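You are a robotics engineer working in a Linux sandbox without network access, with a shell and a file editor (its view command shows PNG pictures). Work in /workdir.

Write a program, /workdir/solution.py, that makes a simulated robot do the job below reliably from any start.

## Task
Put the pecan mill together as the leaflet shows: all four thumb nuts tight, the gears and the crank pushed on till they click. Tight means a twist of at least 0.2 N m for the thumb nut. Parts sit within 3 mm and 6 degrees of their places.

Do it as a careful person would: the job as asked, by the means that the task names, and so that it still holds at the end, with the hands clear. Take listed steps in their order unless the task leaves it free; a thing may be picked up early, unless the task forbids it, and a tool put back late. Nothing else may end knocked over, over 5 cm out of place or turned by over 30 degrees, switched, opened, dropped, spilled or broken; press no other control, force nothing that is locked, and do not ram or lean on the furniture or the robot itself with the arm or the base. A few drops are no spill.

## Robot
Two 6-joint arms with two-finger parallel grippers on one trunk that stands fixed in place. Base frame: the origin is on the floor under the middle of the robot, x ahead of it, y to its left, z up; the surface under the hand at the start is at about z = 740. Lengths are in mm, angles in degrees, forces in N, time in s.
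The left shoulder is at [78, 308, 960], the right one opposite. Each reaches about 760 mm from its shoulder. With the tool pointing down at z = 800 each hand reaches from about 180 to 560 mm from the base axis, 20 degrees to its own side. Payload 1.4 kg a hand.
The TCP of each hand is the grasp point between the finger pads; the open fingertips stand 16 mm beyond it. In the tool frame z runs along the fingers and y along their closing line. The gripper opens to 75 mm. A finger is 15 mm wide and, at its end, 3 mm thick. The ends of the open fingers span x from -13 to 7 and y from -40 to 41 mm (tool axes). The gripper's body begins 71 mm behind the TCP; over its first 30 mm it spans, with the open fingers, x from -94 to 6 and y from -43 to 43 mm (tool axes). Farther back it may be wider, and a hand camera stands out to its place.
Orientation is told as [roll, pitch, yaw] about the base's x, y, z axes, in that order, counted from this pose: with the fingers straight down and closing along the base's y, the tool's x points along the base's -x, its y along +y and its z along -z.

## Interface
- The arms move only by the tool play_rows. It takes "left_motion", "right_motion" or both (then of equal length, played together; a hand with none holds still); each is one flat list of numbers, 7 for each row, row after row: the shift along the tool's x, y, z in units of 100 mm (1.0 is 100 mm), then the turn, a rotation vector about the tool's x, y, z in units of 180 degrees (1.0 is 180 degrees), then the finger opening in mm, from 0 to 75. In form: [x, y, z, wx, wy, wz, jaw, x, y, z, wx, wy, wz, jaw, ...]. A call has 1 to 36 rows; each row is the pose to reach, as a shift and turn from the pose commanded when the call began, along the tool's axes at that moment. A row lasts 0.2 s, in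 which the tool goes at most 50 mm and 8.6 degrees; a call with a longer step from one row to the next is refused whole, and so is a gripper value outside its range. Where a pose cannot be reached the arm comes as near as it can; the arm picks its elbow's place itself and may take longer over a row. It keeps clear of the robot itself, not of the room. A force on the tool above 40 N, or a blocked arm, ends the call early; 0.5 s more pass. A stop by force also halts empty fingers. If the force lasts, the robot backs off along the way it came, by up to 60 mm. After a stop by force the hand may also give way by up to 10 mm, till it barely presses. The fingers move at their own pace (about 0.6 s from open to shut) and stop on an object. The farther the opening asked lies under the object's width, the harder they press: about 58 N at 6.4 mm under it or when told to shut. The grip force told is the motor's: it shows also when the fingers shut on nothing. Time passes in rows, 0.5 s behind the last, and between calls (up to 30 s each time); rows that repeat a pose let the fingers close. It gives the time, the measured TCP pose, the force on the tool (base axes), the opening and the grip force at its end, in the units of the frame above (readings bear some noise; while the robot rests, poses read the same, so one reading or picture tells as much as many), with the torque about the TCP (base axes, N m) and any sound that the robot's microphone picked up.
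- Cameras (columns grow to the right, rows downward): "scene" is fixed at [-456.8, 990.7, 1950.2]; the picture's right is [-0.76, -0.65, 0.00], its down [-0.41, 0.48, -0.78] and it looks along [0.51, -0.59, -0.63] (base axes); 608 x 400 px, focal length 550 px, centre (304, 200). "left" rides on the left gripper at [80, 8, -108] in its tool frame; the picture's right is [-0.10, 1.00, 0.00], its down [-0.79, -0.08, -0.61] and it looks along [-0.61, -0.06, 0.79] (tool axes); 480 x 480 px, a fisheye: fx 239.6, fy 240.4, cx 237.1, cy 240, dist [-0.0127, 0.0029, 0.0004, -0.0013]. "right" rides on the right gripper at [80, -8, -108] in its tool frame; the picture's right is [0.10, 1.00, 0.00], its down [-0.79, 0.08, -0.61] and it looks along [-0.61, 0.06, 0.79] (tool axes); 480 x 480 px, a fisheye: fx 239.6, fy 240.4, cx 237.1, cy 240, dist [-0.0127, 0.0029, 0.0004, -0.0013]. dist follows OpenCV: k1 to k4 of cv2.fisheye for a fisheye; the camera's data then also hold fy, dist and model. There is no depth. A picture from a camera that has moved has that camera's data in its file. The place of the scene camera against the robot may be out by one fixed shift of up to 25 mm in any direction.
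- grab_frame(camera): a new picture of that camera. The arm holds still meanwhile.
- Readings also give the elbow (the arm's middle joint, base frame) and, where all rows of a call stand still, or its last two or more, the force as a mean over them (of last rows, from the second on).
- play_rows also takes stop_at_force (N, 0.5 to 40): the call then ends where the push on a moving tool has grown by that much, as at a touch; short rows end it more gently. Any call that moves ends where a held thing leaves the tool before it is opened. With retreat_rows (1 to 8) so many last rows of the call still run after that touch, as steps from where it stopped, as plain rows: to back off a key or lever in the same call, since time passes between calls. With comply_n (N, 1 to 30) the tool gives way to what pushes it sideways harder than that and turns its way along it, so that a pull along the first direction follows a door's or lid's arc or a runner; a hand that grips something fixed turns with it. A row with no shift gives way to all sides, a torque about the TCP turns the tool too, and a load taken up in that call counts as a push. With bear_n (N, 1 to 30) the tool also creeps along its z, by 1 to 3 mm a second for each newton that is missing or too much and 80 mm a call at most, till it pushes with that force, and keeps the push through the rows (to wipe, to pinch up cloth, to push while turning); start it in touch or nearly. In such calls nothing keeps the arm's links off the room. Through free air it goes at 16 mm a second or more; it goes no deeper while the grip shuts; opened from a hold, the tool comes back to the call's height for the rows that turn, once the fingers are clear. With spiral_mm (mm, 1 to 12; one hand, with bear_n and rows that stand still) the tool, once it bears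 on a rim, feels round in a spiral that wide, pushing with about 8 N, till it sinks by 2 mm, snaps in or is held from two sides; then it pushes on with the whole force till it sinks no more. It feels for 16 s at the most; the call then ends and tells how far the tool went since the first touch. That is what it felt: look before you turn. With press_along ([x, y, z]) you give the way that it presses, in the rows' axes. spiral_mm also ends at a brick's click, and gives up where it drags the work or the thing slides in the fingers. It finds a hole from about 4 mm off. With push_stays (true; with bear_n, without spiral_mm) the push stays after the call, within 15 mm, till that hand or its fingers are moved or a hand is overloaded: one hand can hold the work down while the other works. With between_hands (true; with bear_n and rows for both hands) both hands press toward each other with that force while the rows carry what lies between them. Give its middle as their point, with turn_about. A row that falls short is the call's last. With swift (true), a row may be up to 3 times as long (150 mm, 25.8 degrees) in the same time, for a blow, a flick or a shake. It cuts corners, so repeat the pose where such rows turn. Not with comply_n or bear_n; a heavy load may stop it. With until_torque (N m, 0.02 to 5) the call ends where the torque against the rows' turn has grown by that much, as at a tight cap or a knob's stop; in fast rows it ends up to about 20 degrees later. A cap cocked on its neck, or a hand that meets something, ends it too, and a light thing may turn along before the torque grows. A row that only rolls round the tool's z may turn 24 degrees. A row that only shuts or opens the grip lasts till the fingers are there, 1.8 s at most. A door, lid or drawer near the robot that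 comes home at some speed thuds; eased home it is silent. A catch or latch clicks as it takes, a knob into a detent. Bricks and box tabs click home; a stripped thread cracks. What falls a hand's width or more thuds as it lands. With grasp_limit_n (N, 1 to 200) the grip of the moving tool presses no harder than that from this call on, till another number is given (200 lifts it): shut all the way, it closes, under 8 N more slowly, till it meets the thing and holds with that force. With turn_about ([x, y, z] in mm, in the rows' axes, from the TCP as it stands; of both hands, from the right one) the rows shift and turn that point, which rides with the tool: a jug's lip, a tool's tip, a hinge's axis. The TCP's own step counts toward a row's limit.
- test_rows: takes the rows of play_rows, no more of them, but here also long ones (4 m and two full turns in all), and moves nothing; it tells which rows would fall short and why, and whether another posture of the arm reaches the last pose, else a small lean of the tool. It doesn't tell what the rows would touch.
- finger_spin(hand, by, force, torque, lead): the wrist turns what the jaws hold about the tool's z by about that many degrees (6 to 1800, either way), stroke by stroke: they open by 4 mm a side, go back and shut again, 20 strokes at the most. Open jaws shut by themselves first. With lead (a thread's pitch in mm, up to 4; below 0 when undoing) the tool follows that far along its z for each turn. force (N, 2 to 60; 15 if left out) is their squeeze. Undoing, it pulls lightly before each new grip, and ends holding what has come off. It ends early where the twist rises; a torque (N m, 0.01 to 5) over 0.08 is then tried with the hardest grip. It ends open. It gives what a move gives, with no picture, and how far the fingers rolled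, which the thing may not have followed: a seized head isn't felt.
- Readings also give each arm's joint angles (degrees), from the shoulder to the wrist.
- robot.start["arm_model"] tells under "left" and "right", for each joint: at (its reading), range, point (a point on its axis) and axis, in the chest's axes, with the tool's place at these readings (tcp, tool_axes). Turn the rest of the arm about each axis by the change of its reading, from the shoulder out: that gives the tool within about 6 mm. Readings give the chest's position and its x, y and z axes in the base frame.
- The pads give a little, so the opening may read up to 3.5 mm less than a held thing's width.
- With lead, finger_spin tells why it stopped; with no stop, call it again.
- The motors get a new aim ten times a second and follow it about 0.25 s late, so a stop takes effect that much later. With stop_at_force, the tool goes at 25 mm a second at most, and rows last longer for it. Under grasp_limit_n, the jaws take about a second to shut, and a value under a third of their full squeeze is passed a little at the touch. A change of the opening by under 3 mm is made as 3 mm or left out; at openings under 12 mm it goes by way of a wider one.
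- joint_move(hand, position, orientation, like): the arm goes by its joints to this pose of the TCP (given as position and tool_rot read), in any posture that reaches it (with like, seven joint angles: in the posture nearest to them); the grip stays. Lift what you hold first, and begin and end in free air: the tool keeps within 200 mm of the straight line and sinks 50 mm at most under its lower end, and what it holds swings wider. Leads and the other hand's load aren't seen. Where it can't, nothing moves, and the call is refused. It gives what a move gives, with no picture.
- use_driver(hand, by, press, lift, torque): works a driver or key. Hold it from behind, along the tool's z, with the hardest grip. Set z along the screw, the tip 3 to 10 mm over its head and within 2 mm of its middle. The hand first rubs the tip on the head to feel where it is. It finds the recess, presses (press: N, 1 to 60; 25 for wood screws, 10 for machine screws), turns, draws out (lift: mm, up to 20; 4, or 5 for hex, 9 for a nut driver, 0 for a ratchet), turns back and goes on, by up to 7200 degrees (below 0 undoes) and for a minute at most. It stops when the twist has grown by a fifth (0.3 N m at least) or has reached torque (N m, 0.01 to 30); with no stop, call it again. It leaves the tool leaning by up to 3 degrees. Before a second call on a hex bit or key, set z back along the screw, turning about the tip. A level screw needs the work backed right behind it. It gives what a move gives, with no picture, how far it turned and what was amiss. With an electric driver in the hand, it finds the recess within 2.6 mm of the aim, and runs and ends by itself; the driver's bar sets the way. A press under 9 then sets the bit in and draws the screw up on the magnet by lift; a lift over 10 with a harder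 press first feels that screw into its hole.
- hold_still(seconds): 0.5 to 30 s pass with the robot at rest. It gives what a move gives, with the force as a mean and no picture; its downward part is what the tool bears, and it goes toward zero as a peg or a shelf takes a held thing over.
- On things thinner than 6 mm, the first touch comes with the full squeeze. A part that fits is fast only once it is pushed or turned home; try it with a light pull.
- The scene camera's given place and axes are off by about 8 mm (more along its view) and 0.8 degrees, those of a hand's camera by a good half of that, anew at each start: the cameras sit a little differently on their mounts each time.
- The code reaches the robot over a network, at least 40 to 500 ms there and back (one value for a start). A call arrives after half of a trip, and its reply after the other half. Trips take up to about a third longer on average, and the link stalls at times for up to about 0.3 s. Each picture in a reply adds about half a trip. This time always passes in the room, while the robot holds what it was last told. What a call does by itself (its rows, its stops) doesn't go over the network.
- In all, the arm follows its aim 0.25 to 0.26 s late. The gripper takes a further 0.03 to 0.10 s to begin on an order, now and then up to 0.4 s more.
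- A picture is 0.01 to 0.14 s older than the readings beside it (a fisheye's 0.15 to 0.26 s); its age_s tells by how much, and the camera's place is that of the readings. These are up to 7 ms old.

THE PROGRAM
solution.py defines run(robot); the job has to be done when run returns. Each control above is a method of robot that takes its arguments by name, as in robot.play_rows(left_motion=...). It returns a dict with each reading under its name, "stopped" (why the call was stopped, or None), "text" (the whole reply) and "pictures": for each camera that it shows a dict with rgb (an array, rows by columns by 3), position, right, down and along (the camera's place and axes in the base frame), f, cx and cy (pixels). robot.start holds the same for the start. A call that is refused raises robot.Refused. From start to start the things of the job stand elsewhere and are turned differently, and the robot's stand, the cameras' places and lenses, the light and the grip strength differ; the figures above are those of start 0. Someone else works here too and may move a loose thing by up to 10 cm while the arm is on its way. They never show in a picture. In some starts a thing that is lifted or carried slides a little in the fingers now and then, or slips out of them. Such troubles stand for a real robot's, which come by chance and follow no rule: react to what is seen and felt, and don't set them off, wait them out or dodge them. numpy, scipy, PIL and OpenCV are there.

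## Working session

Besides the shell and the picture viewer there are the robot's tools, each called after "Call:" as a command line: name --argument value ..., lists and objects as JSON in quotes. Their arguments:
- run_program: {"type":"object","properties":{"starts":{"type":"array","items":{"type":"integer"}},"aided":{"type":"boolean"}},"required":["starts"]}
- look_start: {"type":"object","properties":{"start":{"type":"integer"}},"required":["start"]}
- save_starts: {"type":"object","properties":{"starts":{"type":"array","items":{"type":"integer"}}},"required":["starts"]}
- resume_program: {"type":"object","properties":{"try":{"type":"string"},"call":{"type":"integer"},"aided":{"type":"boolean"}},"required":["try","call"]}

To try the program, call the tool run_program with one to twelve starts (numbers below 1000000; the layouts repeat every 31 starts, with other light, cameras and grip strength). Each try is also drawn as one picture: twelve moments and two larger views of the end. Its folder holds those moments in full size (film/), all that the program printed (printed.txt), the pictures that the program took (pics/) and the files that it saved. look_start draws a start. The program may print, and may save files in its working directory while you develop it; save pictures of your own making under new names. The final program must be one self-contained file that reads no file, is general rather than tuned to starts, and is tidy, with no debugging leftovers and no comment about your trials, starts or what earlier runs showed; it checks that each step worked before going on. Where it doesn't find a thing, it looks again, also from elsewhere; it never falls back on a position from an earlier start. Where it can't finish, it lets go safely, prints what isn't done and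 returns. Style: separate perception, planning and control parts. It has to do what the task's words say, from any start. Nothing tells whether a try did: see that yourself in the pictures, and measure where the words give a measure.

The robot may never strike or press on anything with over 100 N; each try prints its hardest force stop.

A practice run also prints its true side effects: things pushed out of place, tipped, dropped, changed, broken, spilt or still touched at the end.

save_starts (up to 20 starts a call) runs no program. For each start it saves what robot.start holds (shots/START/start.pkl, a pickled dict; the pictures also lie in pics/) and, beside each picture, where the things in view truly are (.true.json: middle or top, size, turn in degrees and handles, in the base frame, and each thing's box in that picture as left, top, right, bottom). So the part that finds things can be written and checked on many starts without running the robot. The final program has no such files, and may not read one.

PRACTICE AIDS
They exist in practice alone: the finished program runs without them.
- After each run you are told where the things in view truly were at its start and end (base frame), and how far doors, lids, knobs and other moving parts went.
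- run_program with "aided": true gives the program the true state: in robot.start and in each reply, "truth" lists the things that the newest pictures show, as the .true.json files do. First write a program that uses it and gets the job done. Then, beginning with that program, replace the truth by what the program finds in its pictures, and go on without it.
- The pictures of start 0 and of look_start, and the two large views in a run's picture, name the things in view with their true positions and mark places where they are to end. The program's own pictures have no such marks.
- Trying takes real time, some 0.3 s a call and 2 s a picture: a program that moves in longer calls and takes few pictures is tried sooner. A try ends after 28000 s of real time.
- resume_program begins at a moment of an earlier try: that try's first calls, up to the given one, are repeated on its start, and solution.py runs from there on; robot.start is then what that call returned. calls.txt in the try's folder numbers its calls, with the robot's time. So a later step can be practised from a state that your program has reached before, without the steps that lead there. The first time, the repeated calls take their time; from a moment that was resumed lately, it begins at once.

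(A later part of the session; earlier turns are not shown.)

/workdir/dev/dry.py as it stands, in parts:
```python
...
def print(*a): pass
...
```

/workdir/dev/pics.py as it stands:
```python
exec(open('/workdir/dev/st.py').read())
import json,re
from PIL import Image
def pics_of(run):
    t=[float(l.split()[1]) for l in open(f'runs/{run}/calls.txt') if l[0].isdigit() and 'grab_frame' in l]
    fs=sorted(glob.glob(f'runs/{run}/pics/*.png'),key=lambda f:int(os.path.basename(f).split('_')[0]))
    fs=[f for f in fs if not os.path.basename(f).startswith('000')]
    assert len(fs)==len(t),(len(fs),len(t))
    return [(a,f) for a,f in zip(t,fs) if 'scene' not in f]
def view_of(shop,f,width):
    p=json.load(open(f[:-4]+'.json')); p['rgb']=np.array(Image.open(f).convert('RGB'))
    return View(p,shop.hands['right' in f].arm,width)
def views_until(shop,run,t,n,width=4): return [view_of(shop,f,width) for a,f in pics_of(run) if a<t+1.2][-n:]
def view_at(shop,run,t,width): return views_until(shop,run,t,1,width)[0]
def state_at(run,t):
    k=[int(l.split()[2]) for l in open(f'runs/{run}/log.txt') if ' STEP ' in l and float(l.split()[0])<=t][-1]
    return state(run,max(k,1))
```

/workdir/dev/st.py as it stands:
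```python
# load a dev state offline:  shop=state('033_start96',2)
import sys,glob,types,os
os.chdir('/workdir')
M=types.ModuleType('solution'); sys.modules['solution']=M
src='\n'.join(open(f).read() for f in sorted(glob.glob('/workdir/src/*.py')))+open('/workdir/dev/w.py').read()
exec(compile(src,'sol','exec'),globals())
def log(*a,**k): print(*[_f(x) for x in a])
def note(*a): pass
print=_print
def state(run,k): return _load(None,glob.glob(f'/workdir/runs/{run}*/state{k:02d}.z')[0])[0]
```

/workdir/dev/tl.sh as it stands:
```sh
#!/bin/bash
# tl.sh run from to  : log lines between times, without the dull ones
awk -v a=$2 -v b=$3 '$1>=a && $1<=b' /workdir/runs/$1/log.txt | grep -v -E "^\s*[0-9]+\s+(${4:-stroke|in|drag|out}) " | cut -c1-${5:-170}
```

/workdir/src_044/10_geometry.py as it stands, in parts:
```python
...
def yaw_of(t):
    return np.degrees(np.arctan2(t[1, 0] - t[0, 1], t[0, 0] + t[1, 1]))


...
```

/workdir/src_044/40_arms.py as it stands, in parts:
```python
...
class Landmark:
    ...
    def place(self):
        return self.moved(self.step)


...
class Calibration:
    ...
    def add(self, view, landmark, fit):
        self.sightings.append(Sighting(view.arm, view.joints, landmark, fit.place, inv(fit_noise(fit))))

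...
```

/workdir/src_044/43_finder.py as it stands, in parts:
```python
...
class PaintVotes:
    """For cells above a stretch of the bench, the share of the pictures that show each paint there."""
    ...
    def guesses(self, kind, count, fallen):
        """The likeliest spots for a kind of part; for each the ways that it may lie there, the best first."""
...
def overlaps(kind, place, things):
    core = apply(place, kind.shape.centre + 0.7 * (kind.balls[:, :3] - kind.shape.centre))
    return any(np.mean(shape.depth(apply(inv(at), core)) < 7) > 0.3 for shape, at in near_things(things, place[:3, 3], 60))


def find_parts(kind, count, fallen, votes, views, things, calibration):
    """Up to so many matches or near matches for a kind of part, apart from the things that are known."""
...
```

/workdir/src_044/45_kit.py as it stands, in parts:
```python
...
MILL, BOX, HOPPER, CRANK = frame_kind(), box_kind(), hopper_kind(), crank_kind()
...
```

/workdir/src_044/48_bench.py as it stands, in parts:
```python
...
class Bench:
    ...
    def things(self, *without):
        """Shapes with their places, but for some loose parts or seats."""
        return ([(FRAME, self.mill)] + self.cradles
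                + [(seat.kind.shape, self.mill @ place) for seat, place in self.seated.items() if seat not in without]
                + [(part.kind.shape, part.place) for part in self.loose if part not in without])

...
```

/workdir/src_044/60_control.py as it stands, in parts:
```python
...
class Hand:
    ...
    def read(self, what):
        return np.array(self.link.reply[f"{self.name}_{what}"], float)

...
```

Call:
run_program --starts '[155,156,157,158,159,160,161,162,163,164,165,166]' --aided true

```text
start 155: the program ran to its end; ended at 4310 s after 1711 calls; force stops 0; side effects: none; picture: runs/044_start155/film.png
truly, at the start (base frame, mm): mill frame middle [518.0, -6.0, 824.0], turned -93.0 degrees; catch box middle [355.0, 104.0, 762.0], turned 64.0 degrees; white bearing middle [284.0, 263.0, 752.0], turned -79.0 degrees; white bearing middle [464.0, 430.0, 752.0], turned -142.0 degrees; blue bearing middle [670.0, 309.0, 757.0], turned -163.0 degrees; black roller middle [571.0, 215.0, 769.0], turned -90.0 degrees; silver roller middle [563.0, 147.0, 769.0], turned -90.0 degrees; hopper middle [577.0, -276.0, 770.0], turned -83.0 degrees; finger guard middle [300.0, -464.0, 762.0], turned -144.0 degrees; hopper lid middle [534.0, -494.0, 758.0], turned -57.0 degrees; black gear middle [316.0, -135.0, 750.0], turned -157.0 degrees; brass gear middle [457.0, -384.0, 750.0], turned 122.0 degrees; crank middle [349.0, -328.0, 751.0], turned 116.0 degrees; thumb nut middle [674.0, 11.0, 748.0], turned 155.0 degrees; thumb nut middle [356.0, -35.0, 748.0], turned 56.0 degrees; thumb nut middle [461.0, -262.0, 748.0], turned -84.0 degrees
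truly, at the end (base frame, mm): mill frame middle [470.0, -25.0, 824.0], turned -117.0 degrees; catch box middle [453.0, -17.0, 770.0], turned -117.0 degrees; blue bearing middle [436.0, -7.0, 872.0], turned 63.0 degrees; hopper middle [475.0, -28.0, 920.0], turned -118.0 degrees; hopper lid middle [475.0, -28.0, 961.0], turned 62.0 degrees; black gear middle [427.0, 20.0, 854.0], turned -118.0 degrees; brass gear middle [409.0, -15.0, 854.0], turned -118.0 degrees; crank middle [379.0, 1.0, 826.0], turned -118.0 degrees; thumb nut middle [670.0, -10.0, 748.0], turned 153.0 degrees; thumb nut middle [548.0, 18.0, 903.0], turned -48.0 degrees; thumb nut middle [480.0, -114.0, 903.0], turned -25.0 degrees; thumb nut middle [470.0, 58.0, 903.0], turned 59.0 degrees; tasting dish middle [360.0, -685.0, 749.0], turned -90.0 degrees; bearing rack middle [405.0, 265.0, 747.0], turned -90.0 degrees; tasting dish middle [460.0, -689.0, 749.0], turned -90.0 degrees; tasting dish middle [360.0, -780.0, 749.0], turned -90.0 degrees
FAILED putting the thumb nut in the thumb nut is not where it was
FAILED tightening the thumb nut the thumb nut is not where it was
The mill is put together.

start 156: the program ran to its end; ended at 3564 s after 1485 calls; force stops 0; side effects: mill rack was pushed out of place; picture: runs/044_start156/film.png
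truly, at the start (base frame, mm): mill frame middle [615.0, 24.0, 824.0], turned 90.0 degrees; catch box middle [407.0, 173.0, 762.0], turned -96.0 degrees; white bearing middle [390.0, 409.0, 752.0], turned -157.0 degrees; blue bearing middle [476.0, 387.0, 745.0], turned 2.0 degrees; white bearing middle [450.0, 1.0, 752.0], turned 158.0 degrees; blue bearing middle [593.0, 372.0, 757.0], turned -1.0 degrees; black roller middle [700.0, 284.0, 769.0], turned -85.0 degrees; silver roller middle [698.0, 216.0, 769.0], turned -85.0 degrees; hopper middle [632.0, -216.0, 770.0], turned -79.0 degrees; finger guard middle [511.0, -141.0, 762.0], turned 101.0 degrees; hopper lid middle [501.0, -409.0, 758.0], turned -67.0 degrees; black gear middle [443.0, -65.0, 750.0], turned 130.0 degrees; brass gear middle [398.0, -383.0, 750.0], turned 125.0 degrees; crank middle [419.0, -153.0, 751.0], turned 150.0 degrees; thumb nut middle [387.0, 89.0, 748.0], turned 4.0 degrees; thumb nut middle [349.0, -170.0, 748.0], turned 114.0 degrees
truly, at the end (base frame, mm): mill frame middle [461.0, 253.0, 824.0], turned 31.0 degrees; white bearing middle [435.0, 296.0, 842.0], turned -149.0 degrees; blue bearing middle [435.0, 296.0, 872.0], turned 31.0 degrees; hopper middle [459.0, 258.0, 920.0], turned 31.0 degrees; hopper lid middle [460.0, 258.0, 961.0], turned 31.0 degrees; brass gear middle [509.0, 212.0, 854.0], turned 33.0 degrees; crank middle [527.0, 183.0, 826.0], turned 31.0 degrees; thumb nut middle [372.0, 258.0, 903.0], turned -8.0 degrees; thumb nut middle [499.0, 333.0, 903.0], turned 148.0 degrees; thumb nut middle [545.0, 258.0, 903.0], turned -124.0 degrees; thumb nut middle [417.0, 182.0, 903.0], turned 36.0 degrees; end cap middle [410.0, 623.0, 757.0], turned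 -90.0 degrees; bearing rack middle [408.0, 357.0, 747.0], turned -59.0 degrees; tasting dish middle [410.0, -635.0, 749.0], turned -90.0 degrees; wing nut middle [410.0, 670.0, 758.0], turned 0.0 degrees; parts board middle [410.0, 725.0, 748.0], turned -90.0 degrees
The mill is put together.

start 157: the program ran to its end; ended at 6002 s after 2304 calls; force stops 0; side effects: none; picture: runs/044_start157/film.png
truly, at the start (base frame, mm): mill frame middle [400.0, 46.0, 824.0], turned -29.0 degrees; catch box middle [327.0, 228.0, 762.0], turned -76.0 degrees; white bearing middle [173.0, 321.0, 752.0], turned -68.0 degrees; blue bearing middle [343.0, 502.0, 757.0], turned 9.0 degrees; white bearing middle [204.0, 468.0, 752.0], turned 25.0 degrees; blue bearing middle [545.0, 416.0, 757.0], turned -87.0 degrees; black roller middle [557.0, 313.0, 769.0], turned -120.0 degrees; silver roller middle [516.0, 258.0, 769.0], turned -120.0 degrees; hopper middle [335.0, -174.0, 770.0], turned -97.0 degrees; finger guard middle [307.0, -453.0, 762.0], turned 123.0 degrees; hopper lid middle [483.0, -433.0, 758.0], turned -41.0 degrees; black gear middle [242.0, -328.0, 750.0], turned -174.0 degrees; brass gear middle [342.0, -334.0, 750.0], turned -103.0 degrees; crank middle [190.0, 116.0, 751.0], turned 133.0 degrees; thumb nut middle [226.0, -171.0, 748.0], turned -165.0 degrees; thumb nut middle [243.0, -19.0, 748.0], turned -143.0 degrees
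truly, at the end (base frame, mm): mill frame middle [399.0, 139.0, 824.0], turned 32.0 degrees; catch box middle [408.0, 124.0, 770.0], turned 32.0 degrees; blue bearing middle [419.0, 106.0, 876.0], turned -148.0 degrees; hopper middle [396.0, 143.0, 922.0], turned -148.0 degrees; finger guard middle [307.0, -453.0, 762.0], turned 123.0 degrees; hopper lid middle [483.0, -433.0, 758.0], turned -41.0 degrees; black gear middle [242.0, -328.0, 750.0], turned -174.0 degrees; brass gear middle [342.0, -334.0, 750.0], turned -103.0 degrees; crank middle [190.0, 116.0, 751.0], turned 133.0 degrees; thumb nut middle [356.0, 68.0, 907.0], turned 95.0 degrees; thumb nut middle [216.0, -250.0, 748.0], turned 143.0 degrees; tasting dish middle [260.0, -585.0, 749.0], turned -90.0 degrees; tasting dish middle [360.0, -589.0, 749.0], turned -90.0 degrees; tasting dish middle [260.0, -680.0, 749.0], turned -90.0 degrees; tasting dish middle [360.0, -684.0, 749.0], turned -90.0 degrees; tasting dish middle [460.0, -593.0, 749.0], turned -90.0 degrees
DEVSTOP

start 158: the program ran to its end; ended at 6009 s after 2087 calls; force stops 0; side effects: none; picture: runs/044_start158/film.png
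truly, at the start (base frame, mm): mill frame middle [455.0, 20.0, 824.0], turned -90.0 degrees; catch box middle [343.0, 209.0, 762.0], turned -95.0 degrees; white bearing middle [229.0, 214.0, 752.0], turned -78.0 degrees; blue bearing middle [273.0, 50.0, 757.0], turned -44.0 degrees; white bearing middle [311.0, 116.0, 752.0], turned 179.0 degrees; blue bearing middle [605.0, -31.0, 757.0], turned -165.0 degrees; black roller middle [621.0, 207.0, 769.0], turned -83.0 degrees; silver roller middle [620.0, 139.0, 769.0], turned -83.0 degrees; hopper middle [484.0, -216.0, 770.0], turned -84.0 degrees; finger guard middle [349.0, -438.0, 762.0], turned 10.0 degrees; hopper lid middle [478.0, -435.0, 758.0], turned -168.0 degrees; black gear middle [283.0, -219.0, 750.0], turned -43.0 degrees; brass gear middle [341.0, -343.0, 750.0], turned -104.0 degrees; crank middle [326.0, -54.0, 751.0], turned 123.0 degrees; thumb nut middle [582.0, -133.0, 748.0], turned 173.0 degrees; thumb nut middle [384.0, -182.0, 748.0], turned 93.0 degrees
truly, at the end (base frame, mm): mill frame middle [455.0, 9.0, 824.0], turned -60.0 degrees; catch box middle [439.0, 0.0, 770.0], turned -59.0 degrees; white bearing middle [498.0, 33.0, 842.0], turned -59.0 degrees; blue bearing middle [497.0, 33.0, 872.0], turned -59.0 degrees; white bearing middle [421.0, -11.0, 842.0], turned 120.0 degrees; blue bearing middle [589.0, -253.0, 745.0], turned 126.0 degrees; black roller middle [441.0, 24.0, 854.0], turned -60.0 degrees; silver roller middle [455.0, -15.0, 854.0], turned -60.0 degrees; hopper middle [459.0, 12.0, 920.0], turned -59.0 degrees; finger guard middle [349.0, -438.0, 762.0], turned 10.0 degrees; hopper lid middle [478.0, -435.0, 758.0], turned -168.0 degrees; black gear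 middle [283.0, -219.0, 750.0], turned -43.0 degrees; brass gear middle [341.0, -343.0, 750.0], turned -104.0 degrees; crank middle [362.0, -263.0, 751.0], turned 25.0 degrees; thumb nut middle [556.0, -259.0, 748.0], turned 141.0 degrees; thumb nut middle [460.0, 97.0, 903.0], turned 45.0 degrees
FAILED putting the blue bearing in the blue bearing is not where it was
DEVSTOP

start 159: the program ran to its end; ended at 3249 s after 1254 calls; force stops 0; side effects: none; picture: runs/044_start159/film.png
truly, at the start (base frame, mm): mill frame middle [531.0, -6.0, 824.0], turned 175.0 degrees; catch box middle [346.0, 169.0, 762.0], turned -73.0 degrees; white bearing middle [469.0, 161.0, 752.0], turned -22.0 degrees; blue bearing middle [354.0, 72.0, 757.0], turned 170.0 degrees; white bearing middle [358.0, -1.0, 752.0], turned 45.0 degrees; blue bearing middle [389.0, 383.0, 757.0], turned 111.0 degrees; black roller middle [649.0, 268.0, 769.0], turned -107.0 degrees; silver roller middle [621.0, 205.0, 769.0], turned -107.0 degrees; hopper middle [578.0, -195.0, 770.0], turned -90.0 degrees; finger guard middle [316.0, -379.0, 762.0], turned -57.0 degrees; hopper lid middle [540.0, -357.0, 758.0], turned 30.0 degrees; black gear middle [322.0, -153.0, 750.0], turned -13.0 degrees; brass gear middle [376.0, -304.0, 750.0], turned 21.0 degrees; crank middle [260.0, -264.0, 751.0], turned -68.0 degrees; thumb nut middle [421.0, -438.0, 748.0], turned -7.0 degrees; thumb nut middle [453.0, -179.0, 748.0], turned 64.0 degrees
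truly, at the end (base frame, mm): mill frame middle [372.0, -3.0, 824.0], turned 178.0 degrees; blue bearing middle [371.0, -52.0, 872.0], turned 178.0 degrees; white bearing middle [371.0, -52.0, 842.0], turned -2.0 degrees; black roller middle [393.0, -1.0, 854.0], turned -3.0 degrees; hopper middle [371.0, -7.0, 920.0], turned -2.0 degrees; finger guard middle [372.0, -6.0, 917.0], turned 89.0 degrees; hopper lid middle [372.0, -7.0, 961.0], turned 89.0 degrees; crank middle [401.0, -210.0, 751.0], turned -74.0 degrees; thumb nut middle [444.0, -54.0, 903.0], turned 25.0 degrees; thumb nut middle [448.0, 34.0, 903.0], turned 85.0 degrees; tasting dish middle [360.0, -635.0, 749.0], turned -90.0 degrees; wing nut middle [360.0, 670.0, 758.0], turned 0.0 degrees; tasting dish middle [360.0, -730.0, 749.0], turned -90.0 degrees; tasting dish middle [460.0, -639.0, 749.0], turned -90.0 degrees; parts board middle [360.0, 725.0, 748.0], turned -90.0 degrees; crossbar middle [460.0, 725.0, 752.0], turned -90.0 degrees
FAILED putting the crank in the fingers have missed the crank
The mill is put together.

start 160: the program ran to its end; ended at 2636 s after 1020 calls; force stops 0; side effects: none; picture: runs/044_start160/film.png
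truly, at the start (base frame, mm): mill frame middle [513.0, 154.0, 824.0], turned 161.0 degrees; catch box middle [298.0, 260.0, 762.0], turned 23.0 degrees; white bearing middle [280.0, 415.0, 758.0], turned -90.0 degrees; blue bearing middle [328.0, 517.0, 757.0], turned -94.0 degrees; white bearing middle [679.0, 389.0, 752.0], turned 103.0 degrees; blue bearing middle [380.0, 542.0, 757.0], turned 87.0 degrees; black roller middle [521.0, 365.0, 769.0], turned -90.0 degrees; silver roller middle [512.0, 297.0, 769.0], turned -90.0 degrees; hopper middle [522.0, -98.0, 770.0], turned -104.0 degrees; finger guard middle [269.0, -357.0, 762.0], turned -84.0 degrees; hopper lid middle [546.0, -326.0, 758.0], turned -32.0 degrees; black gear middle [259.0, -31.0, 750.0], turned 105.0 degrees; brass gear middle [330.0, -37.0, 750.0], turned -146.0 degrees; crank middle [349.0, -166.0, 751.0], turned 12.0 degrees; thumb nut middle [348.0, -251.0, 748.0], turned 115.0 degrees; thumb nut middle [356.0, -390.0, 748.0], turned -65.0 degrees
truly, at the end (base frame, mm): mill frame middle [372.0, 117.0, 824.0], turned 168.0 degrees; catch box middle [376.0, 134.0, 770.0], turned 168.0 degrees; white bearing middle [361.0, 68.0, 842.0], turned 168.0 degrees; blue bearing middle [381.0, 155.0, 872.0], turned 168.0 degrees; blue bearing middle [361.0, 68.0, 872.0], turned -12.0 degrees; hopper middle [370.0, 111.0, 920.0], turned -12.0 degrees; finger guard middle [370.0, 112.0, 917.0], turned 78.0 degrees; hopper lid middle [371.0, 111.0, 961.0], turned -12.0 degrees; black gear middle [405.0, 170.0, 854.0], turned -13.0 degrees; brass gear middle [366.0, 179.0, 854.0], turned 167.0 degrees; crank middle [374.0, 212.0, 826.0], turned 167.0 degrees; thumb nut middle [308.0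, 170.0, 903.0], turned -174.0 degrees; thumb nut middle [453.0, 139.0, 903.0], turned -32.0 degrees; thumb nut middle [289.0, 84.0, 903.0], turned 172.0 degrees; thumb nut middle [434.0, 53.0, 903.0], turned 132.0 degrees; tasting dish middle [310.0, -535.0, 749.0], turned -90.0 degrees
The mill is put together.

start 161: the program ran to its end; ended at 4082 s after 1467 calls; force stops 0; side effects: none; picture: runs/044_start161/film.png
truly, at the start (base frame, mm): mill frame middle [667.0, 28.0, 824.0], turned 178.0 degrees; catch box middle [517.0, 179.0, 762.0], turned -118.0 degrees; white bearing middle [720.0, 346.0, 752.0], turned -11.0 degrees; blue bearing middle [489.0, 260.0, 757.0], turned 178.0 degrees; white bearing middle [405.0, 72.0, 752.0], turned -52.0 degrees; blue bearing middle [539.0, 435.0, 757.0], turned 144.0 degrees; black roller middle [746.0, 253.0, 769.0], turned -82.0 degrees; silver roller middle [746.0, 184.0, 769.0], turned -82.0 degrees; hopper middle [673.0, -228.0, 770.0], turned -79.0 degrees; finger guard middle [532.0, -464.0, 762.0], turned 73.0 degrees; hopper lid middle [634.0, -415.0, 758.0], turned 157.0 degrees; black gear middle [432.0, -89.0, 750.0], turned -88.0 degrees; brass gear middle [519.0, -135.0, 750.0], turned -169.0 degrees; crank middle [424.0, -226.0, 751.0], turned -53.0 degrees; thumb nut middle [563.0, -205.0, 748.0], turned 87.0 degrees; thumb nut middle [492.0, -330.0, 748.0], turned -113.0 degrees
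truly, at the end (base frame, mm): mill frame middle [498.0, -74.0, 824.0], turned -107.0 degrees; catch box middle [480.0, -70.0, 770.0], turned -107.0 degrees; white bearing middle [461.0, -62.0, 842.0], turned 74.0 degrees; blue bearing middle [461.0, -62.0, 872.0], turned 73.0 degrees; black roller middle [502.0, -53.0, 854.0], turned 73.0 degrees; hopper middle [503.0, -77.0, 920.0], turned -107.0 degrees; finger guard middle [504.0, -77.0, 917.0], turned 74.0 degrees; hopper lid middle [503.0, -77.0, 961.0], turned 162.0 degrees; black gear middle [447.0, -37.0, 854.0], turned -107.0 degrees; brass gear middle [436.0, -76.0, 854.0], turned -107.0 degrees; crank middle [403.0, -66.0, 826.0], turned -107.0 degrees; thumb nut middle [482.0, 8.0, 903.0], turned -37.0 degrees; thumb nut middle [566.0, -17.0, 903.0], turned 164.0 degrees; thumb nut middle [440.0, -134.0, 903.0], turned -119.0 degrees; thumb nut middle [524.0, -159.0, 903.0], turned -135.0 degrees; tasting dish middle [460.0, -635.0, 749.0], turned -90.0 degrees
The mill is put together.

start 162: the program ran to its end; ended at 3561 s after 1496 calls; force stops 0; side effects: none; picture: runs/044_start162/film.png
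truly, at the start (base frame, mm): mill frame middle [440.0, 85.0, 824.0], turned -179.0 degrees; catch box middle [496.0, 269.0, 762.0], turned -96.0 degrees; white bearing middle [332.0, 424.0, 752.0], turned -93.0 degrees; blue bearing middle [412.0, 519.0, 757.0], turned 144.0 degrees; white bearing middle [310.0, 104.0, 752.0], turned 85.0 degrees; blue bearing middle [378.0, 246.0, 757.0], turned -26.0 degrees; black roller middle [714.0, 317.0, 769.0], turned -120.0 degrees; silver roller middle [672.0, 263.0, 769.0], turned -120.0 degrees; hopper middle [585.0, -86.0, 770.0], turned 163.0 degrees; finger guard middle [365.0, -312.0, 762.0], turned 53.0 degrees; hopper lid middle [526.0, -362.0, 758.0], turned -97.0 degrees; black gear middle [465.0, -219.0, 750.0], turned 65.0 degrees; brass gear middle [406.0, -108.0, 750.0], turned 50.0 degrees; crank middle [345.0, -211.0, 751.0], turned -2.0 degrees; thumb nut middle [661.0, 155.0, 748.0], turned -141.0 degrees; thumb nut middle [635.0, -339.0, 748.0], turned -139.0 degrees
truly, at the end (base frame, mm): mill frame middle [437.0, 185.0, 824.0], turned 180.0 degrees; hopper middle [437.0, 179.0, 920.0], turned 180.0 degrees; hopper lid middle [437.0, 180.0, 961.0], turned 0.0 degrees; black gear middle [456.0, 245.0, 854.0], turned 180.0 degrees; brass gear middle [416.0, 245.0, 854.0], turned 180.0 degrees; crank middle [417.0, 279.0, 826.0], turned 180.0 degrees; thumb nut middle [362.0, 136.0, 903.0], turned -93.0 degrees; thumb nut middle [363.0, 224.0, 903.0], turned -89.0 degrees; thumb nut middle [510.0, 136.0, 903.0], turned -31.0 degrees; thumb nut middle [511.0, 224.0, 903.0], turned 54.0 degrees; tasting dish middle [410.0, -535.0, 749.0], turned -90.0 degrees; tasting dish middle [410.0, -630.0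, 749.0], turned -90.0 degrees; bearing rack middle [455.0, 412.0, 747.0], turned -90.0 degrees; tasting dish middle [510.0, -539.0, 749.0], turned -90.0 degrees; end cap middle [410.0, 723.0, 757.0], turned -90.0 degrees; tasting dish middle [510.0, -634.0, 749.0], turned -90.0 degrees
The mill is put together.

start 163: the program ran to its end; ended at 3230 s after 1180 calls; force stops 0; side effects: none; picture: runs/044_start163/film.png
truly, at the start (base frame, mm): mill frame middle [640.0, 110.0, 824.0], turned -81.0 degrees; catch box middle [413.0, 304.0, 762.0], turned 86.0 degrees; white bearing middle [629.0, 448.0, 752.0], turned -75.0 degrees; blue bearing middle [545.0, 326.0, 757.0], turned -178.0 degrees; white bearing middle [480.0, 415.0, 758.0], turned -90.0 degrees; blue bearing middle [489.0, 515.0, 757.0], turned 75.0 degrees; black roller middle [694.0, 358.0, 769.0], turned -84.0 degrees; silver roller middle [692.0, 289.0, 769.0], turned -84.0 degrees; hopper middle [634.0, -132.0, 770.0], turned -87.0 degrees; finger guard middle [418.0, -316.0, 762.0], turned 59.0 degrees; hopper lid middle [672.0, -342.0, 758.0], turned 20.0 degrees; black gear middle [437.0, 217.0, 750.0], turned -69.0 degrees; brass gear middle [488.0, 127.0, 750.0], turned 18.0 degrees; crank middle [392.0, 24.0, 751.0], turned 6.0 degrees; thumb nut middle [361.0, 216.0, 748.0], turned -10.0 degrees; thumb nut middle [429.0, -240.0, 748.0], turned 108.0 degrees
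truly, at the end (base frame, mm): mill frame middle [481.0, 79.0, 824.0], turned -72.0 degrees; catch box middle [465.0, 72.0, 770.0], turned -72.0 degrees; blue bearing middle [444.0, 67.0, 872.0], turned -72.0 degrees; hopper middle [487.0, 81.0, 920.0], turned -73.0 degrees; hopper lid middle [486.0, 80.0, 961.0], turned 17.0 degrees; black gear middle [419.0, 80.0, 854.0], turned -72.0 degrees; brass gear middle [431.0, 41.0, 854.0], turned -72.0 degrees; crank middle [399.0, 29.0, 826.0], turned -72.0 degrees; thumb nut middle [506.0, 165.0, 903.0], turned -39.0 degrees; thumb nut middle [422.0, 138.0, 903.0], turned 79.0 degrees; thumb nut middle [467.0, -3.0, 903.0], turned -51.0 degrees; thumb nut middle [551.0, 24.0, 903.0], turned 40.0 degrees; tasting dish middle [460.0, -535.0, 749.0], turned -90.0 degrees; tasting dish middle [460.0, -630.0, 749.0], turned -90.0 degrees; bearing rack middle [505.0, 415.0, 747.0], turned -90.0 degrees; end cap middle [460.0, 723.0, 757.0], turned -90.0 degrees
The mill is put together.

start 164: the program ran to its end; ended at 6004 s after 2203 calls; force stops 0; side effects: none; picture: runs/044_start164/film.png
truly, at the start (base frame, mm): mill frame middle [534.0, 10.0, 824.0], turned -1.0 degrees; catch box middle [417.0, 168.0, 762.0], turned 94.0 degrees; white bearing middle [530.0, 144.0, 752.0], turned 87.0 degrees; blue bearing middle [551.0, 428.0, 757.0], turned -46.0 degrees; white bearing middle [394.0, 66.0, 752.0], turned -95.0 degrees; blue bearing middle [465.0, 453.0, 757.0], turned 28.0 degrees; black roller middle [684.0, 270.0, 769.0], turned -83.0 degrees; silver roller middle [684.0, 201.0, 769.0], turned -83.0 degrees; hopper middle [594.0, -173.0, 770.0], turned -90.0 degrees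; finger guard middle [446.0, -385.0, 762.0], turned -40.0 degrees; hopper lid middle [447.0, -152.0, 758.0], turned -122.0 degrees; black gear middle [456.0, -270.0, 750.0], turned -40.0 degrees; brass gear middle [317.0, 17.0, 750.0], turned 171.0 degrees; crank middle [564.0, -458.0, 751.0], turned 25.0 degrees; thumb nut middle [686.0, 124.0, 748.0], turned -95.0 degrees; thumb nut middle [388.0, -31.0, 748.0], turned 143.0 degrees
truly, at the end (base frame, mm): mill frame middle [448.0, 170.0, 824.0], turned -3.0 degrees; catch box middle [510.0, 8.0, 762.0], turned -98.0 degrees; white bearing middle [638.0, 130.0, 752.0], turned 119.0 degrees; blue bearing middle [551.0, 428.0, 757.0], turned -46.0 degrees; white bearing middle [356.0, -83.0, 752.0], turned -82.0 degrees; blue bearing middle [465.0, 453.0, 757.0], turned 28.0 degrees; black roller middle [684.0, 270.0, 769.0], turned -83.0 degrees; silver roller middle [684.0, 201.0, 769.0], turned -83.0 degrees; hopper middle [594.0, -173.0, 770.0], turned -90.0 degrees; finger guard middle [446.0, -385.0, 762.0], turned -40.0 degrees; hopper lid middle [447.0, -152.0, 758.0], turned -122.0 degrees; black gear middle [456.0, -270.0, 750.0], turned -40.0 degrees; crank middle [564.0, -458.0, 751.0], turned 25.0 degrees; thumb nut middle [511.0, -92.0, 748.0], turned -105.0 degrees; thumb nut middle [388.0, -31.0, 748.0], turned 143.0 degrees; thumb nut middle [330.0, -193.0, 748.0], turned 58.0 degrees
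FAILED putting the catch box in the catch box is not to be found
DEVSTOP

start 165: the program ran to its end; ended at 2763 s after 1099 calls; force stops 0; side effects: none; picture: runs/044_start165/film.png
truly, at the start (base frame, mm): mill frame middle [515.0, 170.0, 824.0], turned 11.0 degrees; catch box middle [403.0, 360.0, 762.0], turned 80.0 degrees; white bearing middle [552.0, 438.0, 752.0], turned -6.0 degrees; blue bearing middle [335.0, 221.0, 757.0], turned 47.0 degrees; white bearing middle [275.0, 442.0, 752.0], turned -92.0 degrees; blue bearing middle [542.0, 584.0, 757.0], turned 95.0 degrees; black roller middle [677.0, 420.0, 769.0], turned -104.0 degrees; silver roller middle [652.0, 356.0, 769.0], turned -104.0 degrees; hopper middle [560.0, -74.0, 770.0], turned 98.0 degrees; finger guard middle [304.0, -325.0, 762.0], turned 62.0 degrees; hopper lid middle [529.0, -281.0, 758.0], turned -45.0 degrees; black gear middle [333.0, -87.0, 750.0], turned 30.0 degrees; brass gear middle [282.0, -158.0, 750.0], turned -146.0 degrees; crank middle [445.0, 13.0, 751.0], turned -174.0 degrees; thumb nut middle [354.0, 78.0, 748.0], turned 87.0 degrees; thumb nut middle [405.0, -169.0, 748.0], turned 164.0 degrees
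truly, at the end (base frame, mm): mill frame middle [433.0, 185.0, 824.0], turned 44.0 degrees; catch box middle [446.0, 173.0, 770.0], turned 44.0 degrees; blue bearing middle [460.0, 157.0, 872.0], turned 44.0 degrees; white bearing middle [398.0, 221.0, 842.0], turned -136.0 degrees; blue bearing middle [398.0, 221.0, 872.0], turned 44.0 degrees; black roller middle [420.0, 170.0, 854.0], turned -135.0 degrees; silver roller middle [455.0, 191.0, 854.0], turned 45.0 degrees; hopper middle [430.0, 190.0, 920.0], turned 44.0 degrees; finger guard middle [429.0, 190.0, 917.0], turned 44.0 degrees; hopper lid middle [430.0, 191.0, 961.0], turned 44.0 degrees; black gear middle [460.0, 129.0, 854.0], turned 45.0 degrees; brass gear middle [489.0, 157.0, 854.0], turned 45.0 degrees; crank middle [514.0, 134.0, 826.0], turned 45.0 degrees; thumb nut middle [406.0, 106.0, 903.0], turned 42.0 degrees; thumb nut middle [513.0, 208.0, 903.0], turned 158.0 degrees; thumb nut middle [345.0, 169.0, 903.0], turned 140.0 degrees
The mill is put together.

start 166: the program ran to its end; ended at 3210 s after 1167 calls; force stops 1, the hardest at 40 N; side effects: none; picture: runs/044_start166/film.png
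truly, at the start (base frame, mm): mill frame middle [526.0, -18.0, 824.0], turned -75.0 degrees; catch box middle [307.0, 139.0, 762.0], turned -13.0 degrees; white bearing middle [403.0, -24.0, 752.0], turned 85.0 degrees; blue bearing middle [320.0, -53.0, 757.0], turned 100.0 degrees; white bearing middle [394.0, 78.0, 752.0], turned -93.0 degrees; blue bearing middle [401.0, 354.0, 757.0], turned -29.0 degrees; black roller middle [605.0, 248.0, 769.0], turned -94.0 degrees; silver roller middle [591.0, 181.0, 769.0], turned -94.0 degrees; hopper middle [596.0, -261.0, 770.0], turned -88.0 degrees; finger guard middle [325.0, -311.0, 762.0], turned -79.0 degrees; hopper lid middle [433.0, -278.0, 758.0], turned -153.0 degrees; black gear middle [444.0, -186.0, 750.0], turned -96.0 degrees; brass gear middle [389.0, -576.0, 750.0], turned -52.0 degrees; crank middle [295.0, -227.0, 751.0], turned -35.0 degrees; thumb nut middle [333.0, -151.0, 748.0], turned -120.0 degrees; thumb nut middle [515.0, -525.0, 748.0], turned 38.0 degrees
truly, at the end (base frame, mm): mill frame middle [426.0, 34.0, 824.0], turned -135.0 degrees; catch box middle [414.0, 47.0, 770.0], turned -135.0 degrees; white bearing middle [460.0, -2.0, 842.0], turned 45.0 degrees; white bearing middle [400.0, 62.0, 842.0], turned -136.0 degrees; blue bearing middle [399.0, 62.0, 872.0], turned 44.0 degrees; silver roller middle [404.0, 28.0, 854.0], turned 44.0 degrees; hopper middle [428.0, 30.0, 920.0], turned -136.0 degrees; finger guard middle [429.0, 30.0, 917.0], turned 44.0 degrees; hopper lid middle [429.0, 30.0, 961.0], turned -46.0 degrees; black gear middle [400.0, 91.0, 854.0], turned 43.0 degrees; brass gear middle [371.0, 63.0, 854.0], turned -135.0 degrees; crank middle [348.0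, 88.0, 826.0], turned -137.0 degrees; thumb nut middle [513.0, 51.0, 903.0], turned 174.0 degrees; thumb nut middle [451.0, 113.0, 903.0], turned 79.0 degrees; thumb nut middle [346.0, 9.0, 903.0], turned -146.0 degrees; thumb nut middle [408.0, -53.0, 903.0], turned 166.0 degrees
The mill is put together.
```

```bash
cd /workdir; for r in 155 156 157 158 159 161 162 163 164 166; do echo "== $r"; grep -E "STEP|TROUBLE|FAILED" runs/044_start$r/log.txt | awk '/STEP/{s=$0; next} {if(s!=""){print substr(s,1,50); s=""}; sub(/; the commanded pose is now the measured one/,""); sub(/the (left|right) arm stopped: stopped in row [0-9]+ /,""); gsub(/put_in>/,""); print substr($0,1,120)}' | awk '{k=$0; sub(/^ *[0-9]+ /,"",k); if(k==p){c++} else {if(c)print "      x" c+1; c=0; print}; p=k} END{if(c)print "      x" c+1}'; done
```

```text
== 155
  980 STEP 9 putting the blue bearing in calls 435
 1136 TROUBLE (left hand): the arm was blocked @insert>glide>follow>play
 2336 STEP 17 putting the thumb nut in calls 893 c
 2421 TROUBLE the thumb nut lies a little elsewhere @fetch>make_way>rake_in>close_in
 2425 TROUBLE the thumb nut is not where it was @fetch>make_way
      x11
 2862 FAILED putting the thumb nut in the thumb nut is not where it was
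 2862 STEP 18 tightening the thumb nut calls 1078 
 2862 TROUBLE the thumb nut is not where it was @screw_down>fetch>make_way
      x12
 3265 FAILED tightening the thumb nut the thumb nut is not where it was
 3383 STEP 20 putting the brass gear in calls 1268
 3432 TROUBLE (right hand): the held thing left the tool @insert>go>travel>follow>play
 3526 TROUBLE the brass gear is not where it was @fetch>take>close_in
 3620 TROUBLE the fingers have missed the brass gear @fetch>regrasp>hand_over>seize
      x2
 3759 TROUBLE (left hand): the held thing left the tool @fetch>regrasp>hand_over>seize>grip>play
 3784 TROUBLE the fingers have missed the brass gear @fetch>regrasp>hand_over>seize
 3864 TROUBLE (right hand): the held thing left the tool @fetch>regrasp>hand_over>go>travel>follow>play
 3935 TROUBLE (right hand): the held thing left the tool @fetch>regrasp>lay_down>go>travel>follow>play
== 156
  125 STEP 1 standing the frame within reach calls
  389 TROUBLE (left hand): the held thing left the tool @stand_mill>move_aside>take>glide>follow>play
  392 TROUBLE (left hand): the held thing left the tool @recover>put_back>go>travel>follow>play
  454 TROUBLE the mill stands a little elsewhere @stand_mill>drag>grasp_mill
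  624 STEP 3 sliding the catch box home calls 310 
  662 TROUBLE the catch box does not slide home @slide_box_home
      x2
  866 STEP 5 putting the white bearing in calls 42
  875 TROUBLE the white bearing is not where it was @fetch>take>close_in
 1119 STEP 7 putting the silver roller in calls 53
 1132 TROUBLE the silver roller is not where it was @fetch>take>close_in
 1354 STEP 9 putting the blue bearing in calls 642
 1363 TROUBLE the blue bearing is not where it was @fetch>take>close_in
 1416 TROUBLE the fingers have missed the blue bearing @fetch>take>seize
      x2
 3373 STEP 22 putting the finger guard in calls 13
 3396 TROUBLE the fingers have missed the finger guard @fetch>take>seize
      x2
== 157
  479 STEP 5 putting the white bearing in calls 19
  639 TROUBLE (left hand): the held thing left the tool @insert>go>travel>follow>play
  720 TROUBLE the white bearing has slid in the fingers @fetch>regrasp>lay_down
  809 STEP 6 putting the black roller in calls 314
 1096 TROUBLE the black roller does not go in @insert
 1349 TROUBLE the black roller has slid in the fingers @insert>take_aim
 1683 TROUBLE the black roller does not go in @insert
 2002 TROUBLE the black roller has slid in the fingers @insert>take_aim
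 2263 TROUBLE the black roller does not go in @insert
      x7
 4592 STEP 7 putting the silver roller in calls 18
 4600 TROUBLE the silver roller is not where it was @fetch>take>close_in
 5541 STEP 15 putting the thumb nut in calls 2139 
 5585 TROUBLE (left hand): the held thing left the tool @insert>go>travel>follow>play
 5976 STEP 17 putting the thumb nut in calls 2287 
 5993 TROUBLE the left arm stopped: left hand out of reach, approached as far as the arm can: row 3 (row 3: the arm woul
== 158
  158 STEP 1 standing the frame within reach calls
  245 TROUBLE (right hand): the held thing left the tool @stand_mill>move_aside>set_aside>lay_down>go>travel>follow>play
      x2
  847 STEP 6 putting the black roller in calls 335
  976 TROUBLE the left arm is too short @insert>arrive>glide>follow>straining
 1205 STEP 7 putting the silver roller in calls 48
 1235 TROUBLE the fingers have missed the silver roller @fetch>take>seize
 1529 STEP 9 putting the blue bearing in calls 620
 2145 TROUBLE the blue bearing is not where it was @fetch>make_way>rake_in>close_in
      x12
 2868 FAILED putting the blue bearing in the blue bearing is not where it was
 2868 STEP 10 putting the hopper in calls 1040 cpu
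 2880 TROUBLE the hopper is not where it was @fetch>take>close_in
 3265 STEP 13 putting the thumb nut in calls 1169 
 3277 TROUBLE the thumb nut is not where it was @fetch>take>close_in
 3679 STEP 15 putting the thumb nut in calls 1302 
 4057 TROUBLE the thumb nut has not stayed in its place @confirm
 4310 TROUBLE the thumb nut does not go in @insert
 4596 TROUBLE the thumb nut is not where it was @fetch>take>close_in
 5568 TROUBLE the thumb nut is not to be found @fetch
      x2
== 159
  320 STEP 2 putting the catch box in calls 132 cp
  336 TROUBLE the catch box is not where it was @fetch>take>close_in
 2394 STEP 20 putting the brass gear in calls 860 
 2428 TROUBLE (right hand): the held thing left the tool @fetch>take>glide>follow>play
 2519 TROUBLE (right hand): the held thing left the tool @fetch>regrasp>lay_down>go>travel>follow>play
 2727 STEP 21 putting the crank in calls 1012 cpu 
 2812 TROUBLE the fingers have missed the crank @fetch>take>seize
      x12
 3134 FAILED putting the crank in the fingers have missed the crank
== 161
  961 STEP 7 putting the silver roller in calls 40
  999 TROUBLE the fingers have missed the silver roller @fetch>take>seize
 1009 TROUBLE the silver roller is not where it was @fetch>make_way>rake_in>close_in
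 1354 STEP 9 putting the blue bearing in calls 560
 1392 TROUBLE (left hand): the held thing left the tool @fetch>regrasp>lay_down>glide>follow>play
 1618 STEP 11 putting the thumb nut in calls 669 c
 1741 TROUBLE the thumb nut sits askew in the left hand @insert>take_aim>check_hold
 1865 TROUBLE (left hand): the arm was blocked (hand on something outside) @fetch>take>feel_down>glide>follow>play
 1887 TROUBLE (left hand): the arm was blocked (hand on something outside) @fetch>take>feel_down>arrive>glide>follow>pla
 3342 STEP 19 putting the black gear in calls 1171
 3353 TROUBLE the black gear lies a little elsewhere @fetch>take>close_in
 3503 STEP 20 putting the brass gear in calls 1237
 3567 TROUBLE the brass gear sits askew in the right hand @insert>take_aim>check_hold
== 162
  971 STEP 9 putting the blue bearing in calls 452
  985 TROUBLE (left hand): the held thing left the tool @fetch>take>glide>follow>play
 1312 STEP 12 tightening the thumb nut calls 622 c
 1677 TROUBLE the thumb nut does not come tight @screw_down
 2090 STEP 16 tightening the thumb nut calls 907 c
 2144 TROUBLE the thumb nut does not come tight @screw_down
 2680 STEP 19 putting the black gear in calls 1071
 2712 TROUBLE the black gear sits askew in the right hand @fetch>regrasp>lay_down>check_hold
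 3291 STEP 23 putting the hopper lid in calls 1376
 3319 TROUBLE (right hand): the held thing left the tool @insert>go>travel>follow>play
 3467 TROUBLE (left hand): the held thing left the tool @insert>go>travel>follow>play
== 163
 1121 STEP 10 putting the hopper in calls 464 cpu 
 1159 TROUBLE the hopper has slid in the fingers @insert>take_aim
 2714 STEP 20 putting the brass gear in calls 958 
 2799 TROUBLE the brass gear sits askew in the left hand @insert>take_aim>check_hold
== 164
  384 STEP 2 putting the catch box in calls 175 cp
  410 TROUBLE (left hand): the held thing left the tool @insert>go>travel>follow>play
  832 TROUBLE the catch box is not to be found @fetch
      x11
 3254 FAILED putting the catch box in the catch box is not to be found
 3254 STEP 3 sliding the catch box home calls 1208
 3486 TROUBLE the catch box is not to be found @slide_box_home>fetch
      x11
== 166
  738 STEP 7 putting the silver roller in calls 30
  818 TROUBLE the silver roller has slid in the fingers @insert>take_aim
  845 TROUBLE (left hand): the force on the tool passed its limit at 40 N (the readings are from after the stop) @fetch>
 2814 STEP 21 putting the crank in calls 1009 cpu 
 2888 TROUBLE (left hand): the held thing left the tool @fetch>take>glide>follow>play
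```

```bash
cd /workdir; dev/tl.sh 044_start164 380 1100 "drag|out|mill|in|press|probe|anchor" 200 | head -24; cat > /tmp/a.py <<'E'
exec(open('/workdir/dev/pics.py').read())
run='044_start164'; shop=state(run,2); b=shop.bench
b.loose=[p for p in b.loose if p.kind is not BOX]; b.handled.add(BOX)
views=views_until(shop,run,500,12)
spot=np.array([510,8,740.])
votes=PaintVotes(views,[b.things()[0]],spot[:2]-220,spot[:2]+220)
for g in votes.guesses(BOX,8,True): print(round(g[0].score,2),g[0].place[:3,3],round(yaw_of(g[0].place)),g[0].usual,overlaps(BOX,g[0].place,b.things()))
print([(p.kind.name,p.place[:2,3].round()) for p in b.loose],b.mill[:2,3])
f=find_parts(BOX,1,True,votes,views,b.things(),shop.calibration); print([(x.score,x.place[:3,3]) for x in f])
cv2.imwrite('v/a.jpg',np.vstack([np.hstack([v.rgb[:,:,::-1] for v in views[k:k+3]]) for k in (0,3)]))
E
python3 /tmp/a.py
```

```text
  384 shove [447.0 194.0] -1 2 []
  384 STEP 2 putting the catch box in calls 175 cpu 48
  384 take catch box [616.0 372.0 740.0] 1 cost 2.6 jaw 17.2 z [0.3 -0.6 -0.8]
  394   see catch box 1.23 [-0.1 -4.4 0.1 -0.4 -0.4 -1.9]
  396   see catch box 1.07 [2.9 -1.1 -0.0 -0.2 -0.1 -0.4]
  400   shut [-0.1 0.2 -1.4 0.0 0.0 0.2] w 3.2
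  402   held 0.62  [-1.4 1.0 0.6 -1.4 0.1 -0.6] w 3.2
  402 insert catch box left z [0.6 0.0 -0.8]
  410   STOP left at [41.3 6.2 100.5 7.0 111.6 34.1] rows [-9.9 52.6 59.4 47.9 48.6 -66.8] [41.6 38.7 101.1 6.9 112.2 34.6] [stopped in row 26 (left hand): the held thing left the tool; the commanded 
  410 TROUBLE the left arm stopped: stopped in row 26 (left hand): the held thing left the tool; the commanded pose is now the measured one @put_in>insert>go>travel>follow>play
  427 search 0 3 [] doubtful []
  471 search 1 9 [] doubtful []
  557 search 2 26 [] doubtful []
  602 search 3 32 [] doubtful []
  690 search 0 17 [] doubtful []
  721 search 1 23 [] doubtful [350.0 628.0 776.0]
  780 search 2 32 [] doubtful []
  832 search 3 38 [] doubtful [272.0 -256.0 798.0]
  832 TROUBLE the catch box is not to be found @put_in>fetch
  930 search 0 18 [] doubtful []
  976 search 1 24 [] doubtful [378.0 645.0 740.0]
 1039 search 2 33 [] doubtful []
 1093 search 3 39 [] doubtful []
 1093 TROUBLE the catch box is not to be found @put_in>fetch
0.51 [280.4  -7.8 775.5] 169 False False
0.5 [440.   22.7 798. ] -87 False False
0.45 [323.6  53.9 775.5] -94 False False
0.44 [280.4  83.8 775.5] 11 False False
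0.44 [321.2  35.2 775.5] -71 False False
0.4 [339.6 -12.6 775.5] -131 False False
0.24 [312.7 -38.  798. ] -177 False False
0.24 [ 269.1 -215.   798. ] -72 False False
[('blue bearing', array([453., 474.])), ('blue bearing', array([540., 453.])), ('brass gear', array([322.,  29.])), ('black gear', array([ 474., -254.])), ('hopper', array([ 608., -151.])), ('hopper lid', array([ 461., -135.])), ('black roller', array([688., 300.])), ('silver roller', array([700., 231.])), ('crank', array([ 573., -401.])), ('finger guard', array([ 468., -369.])), ('thumb nut', array([395., -17.])), ('thumb nut', array([ 344., -182.])), ('thumb nut', array([ 626., -278.])), ('white bearing', array([364., -72.])), ('white bearing', array([640., 156.])), ('thumb nut', array([520., -72.]))] [447.1 193.8]
[(np.float64(0.8305763866848612), array([297.6,  -8.9, 775.5]))]
```

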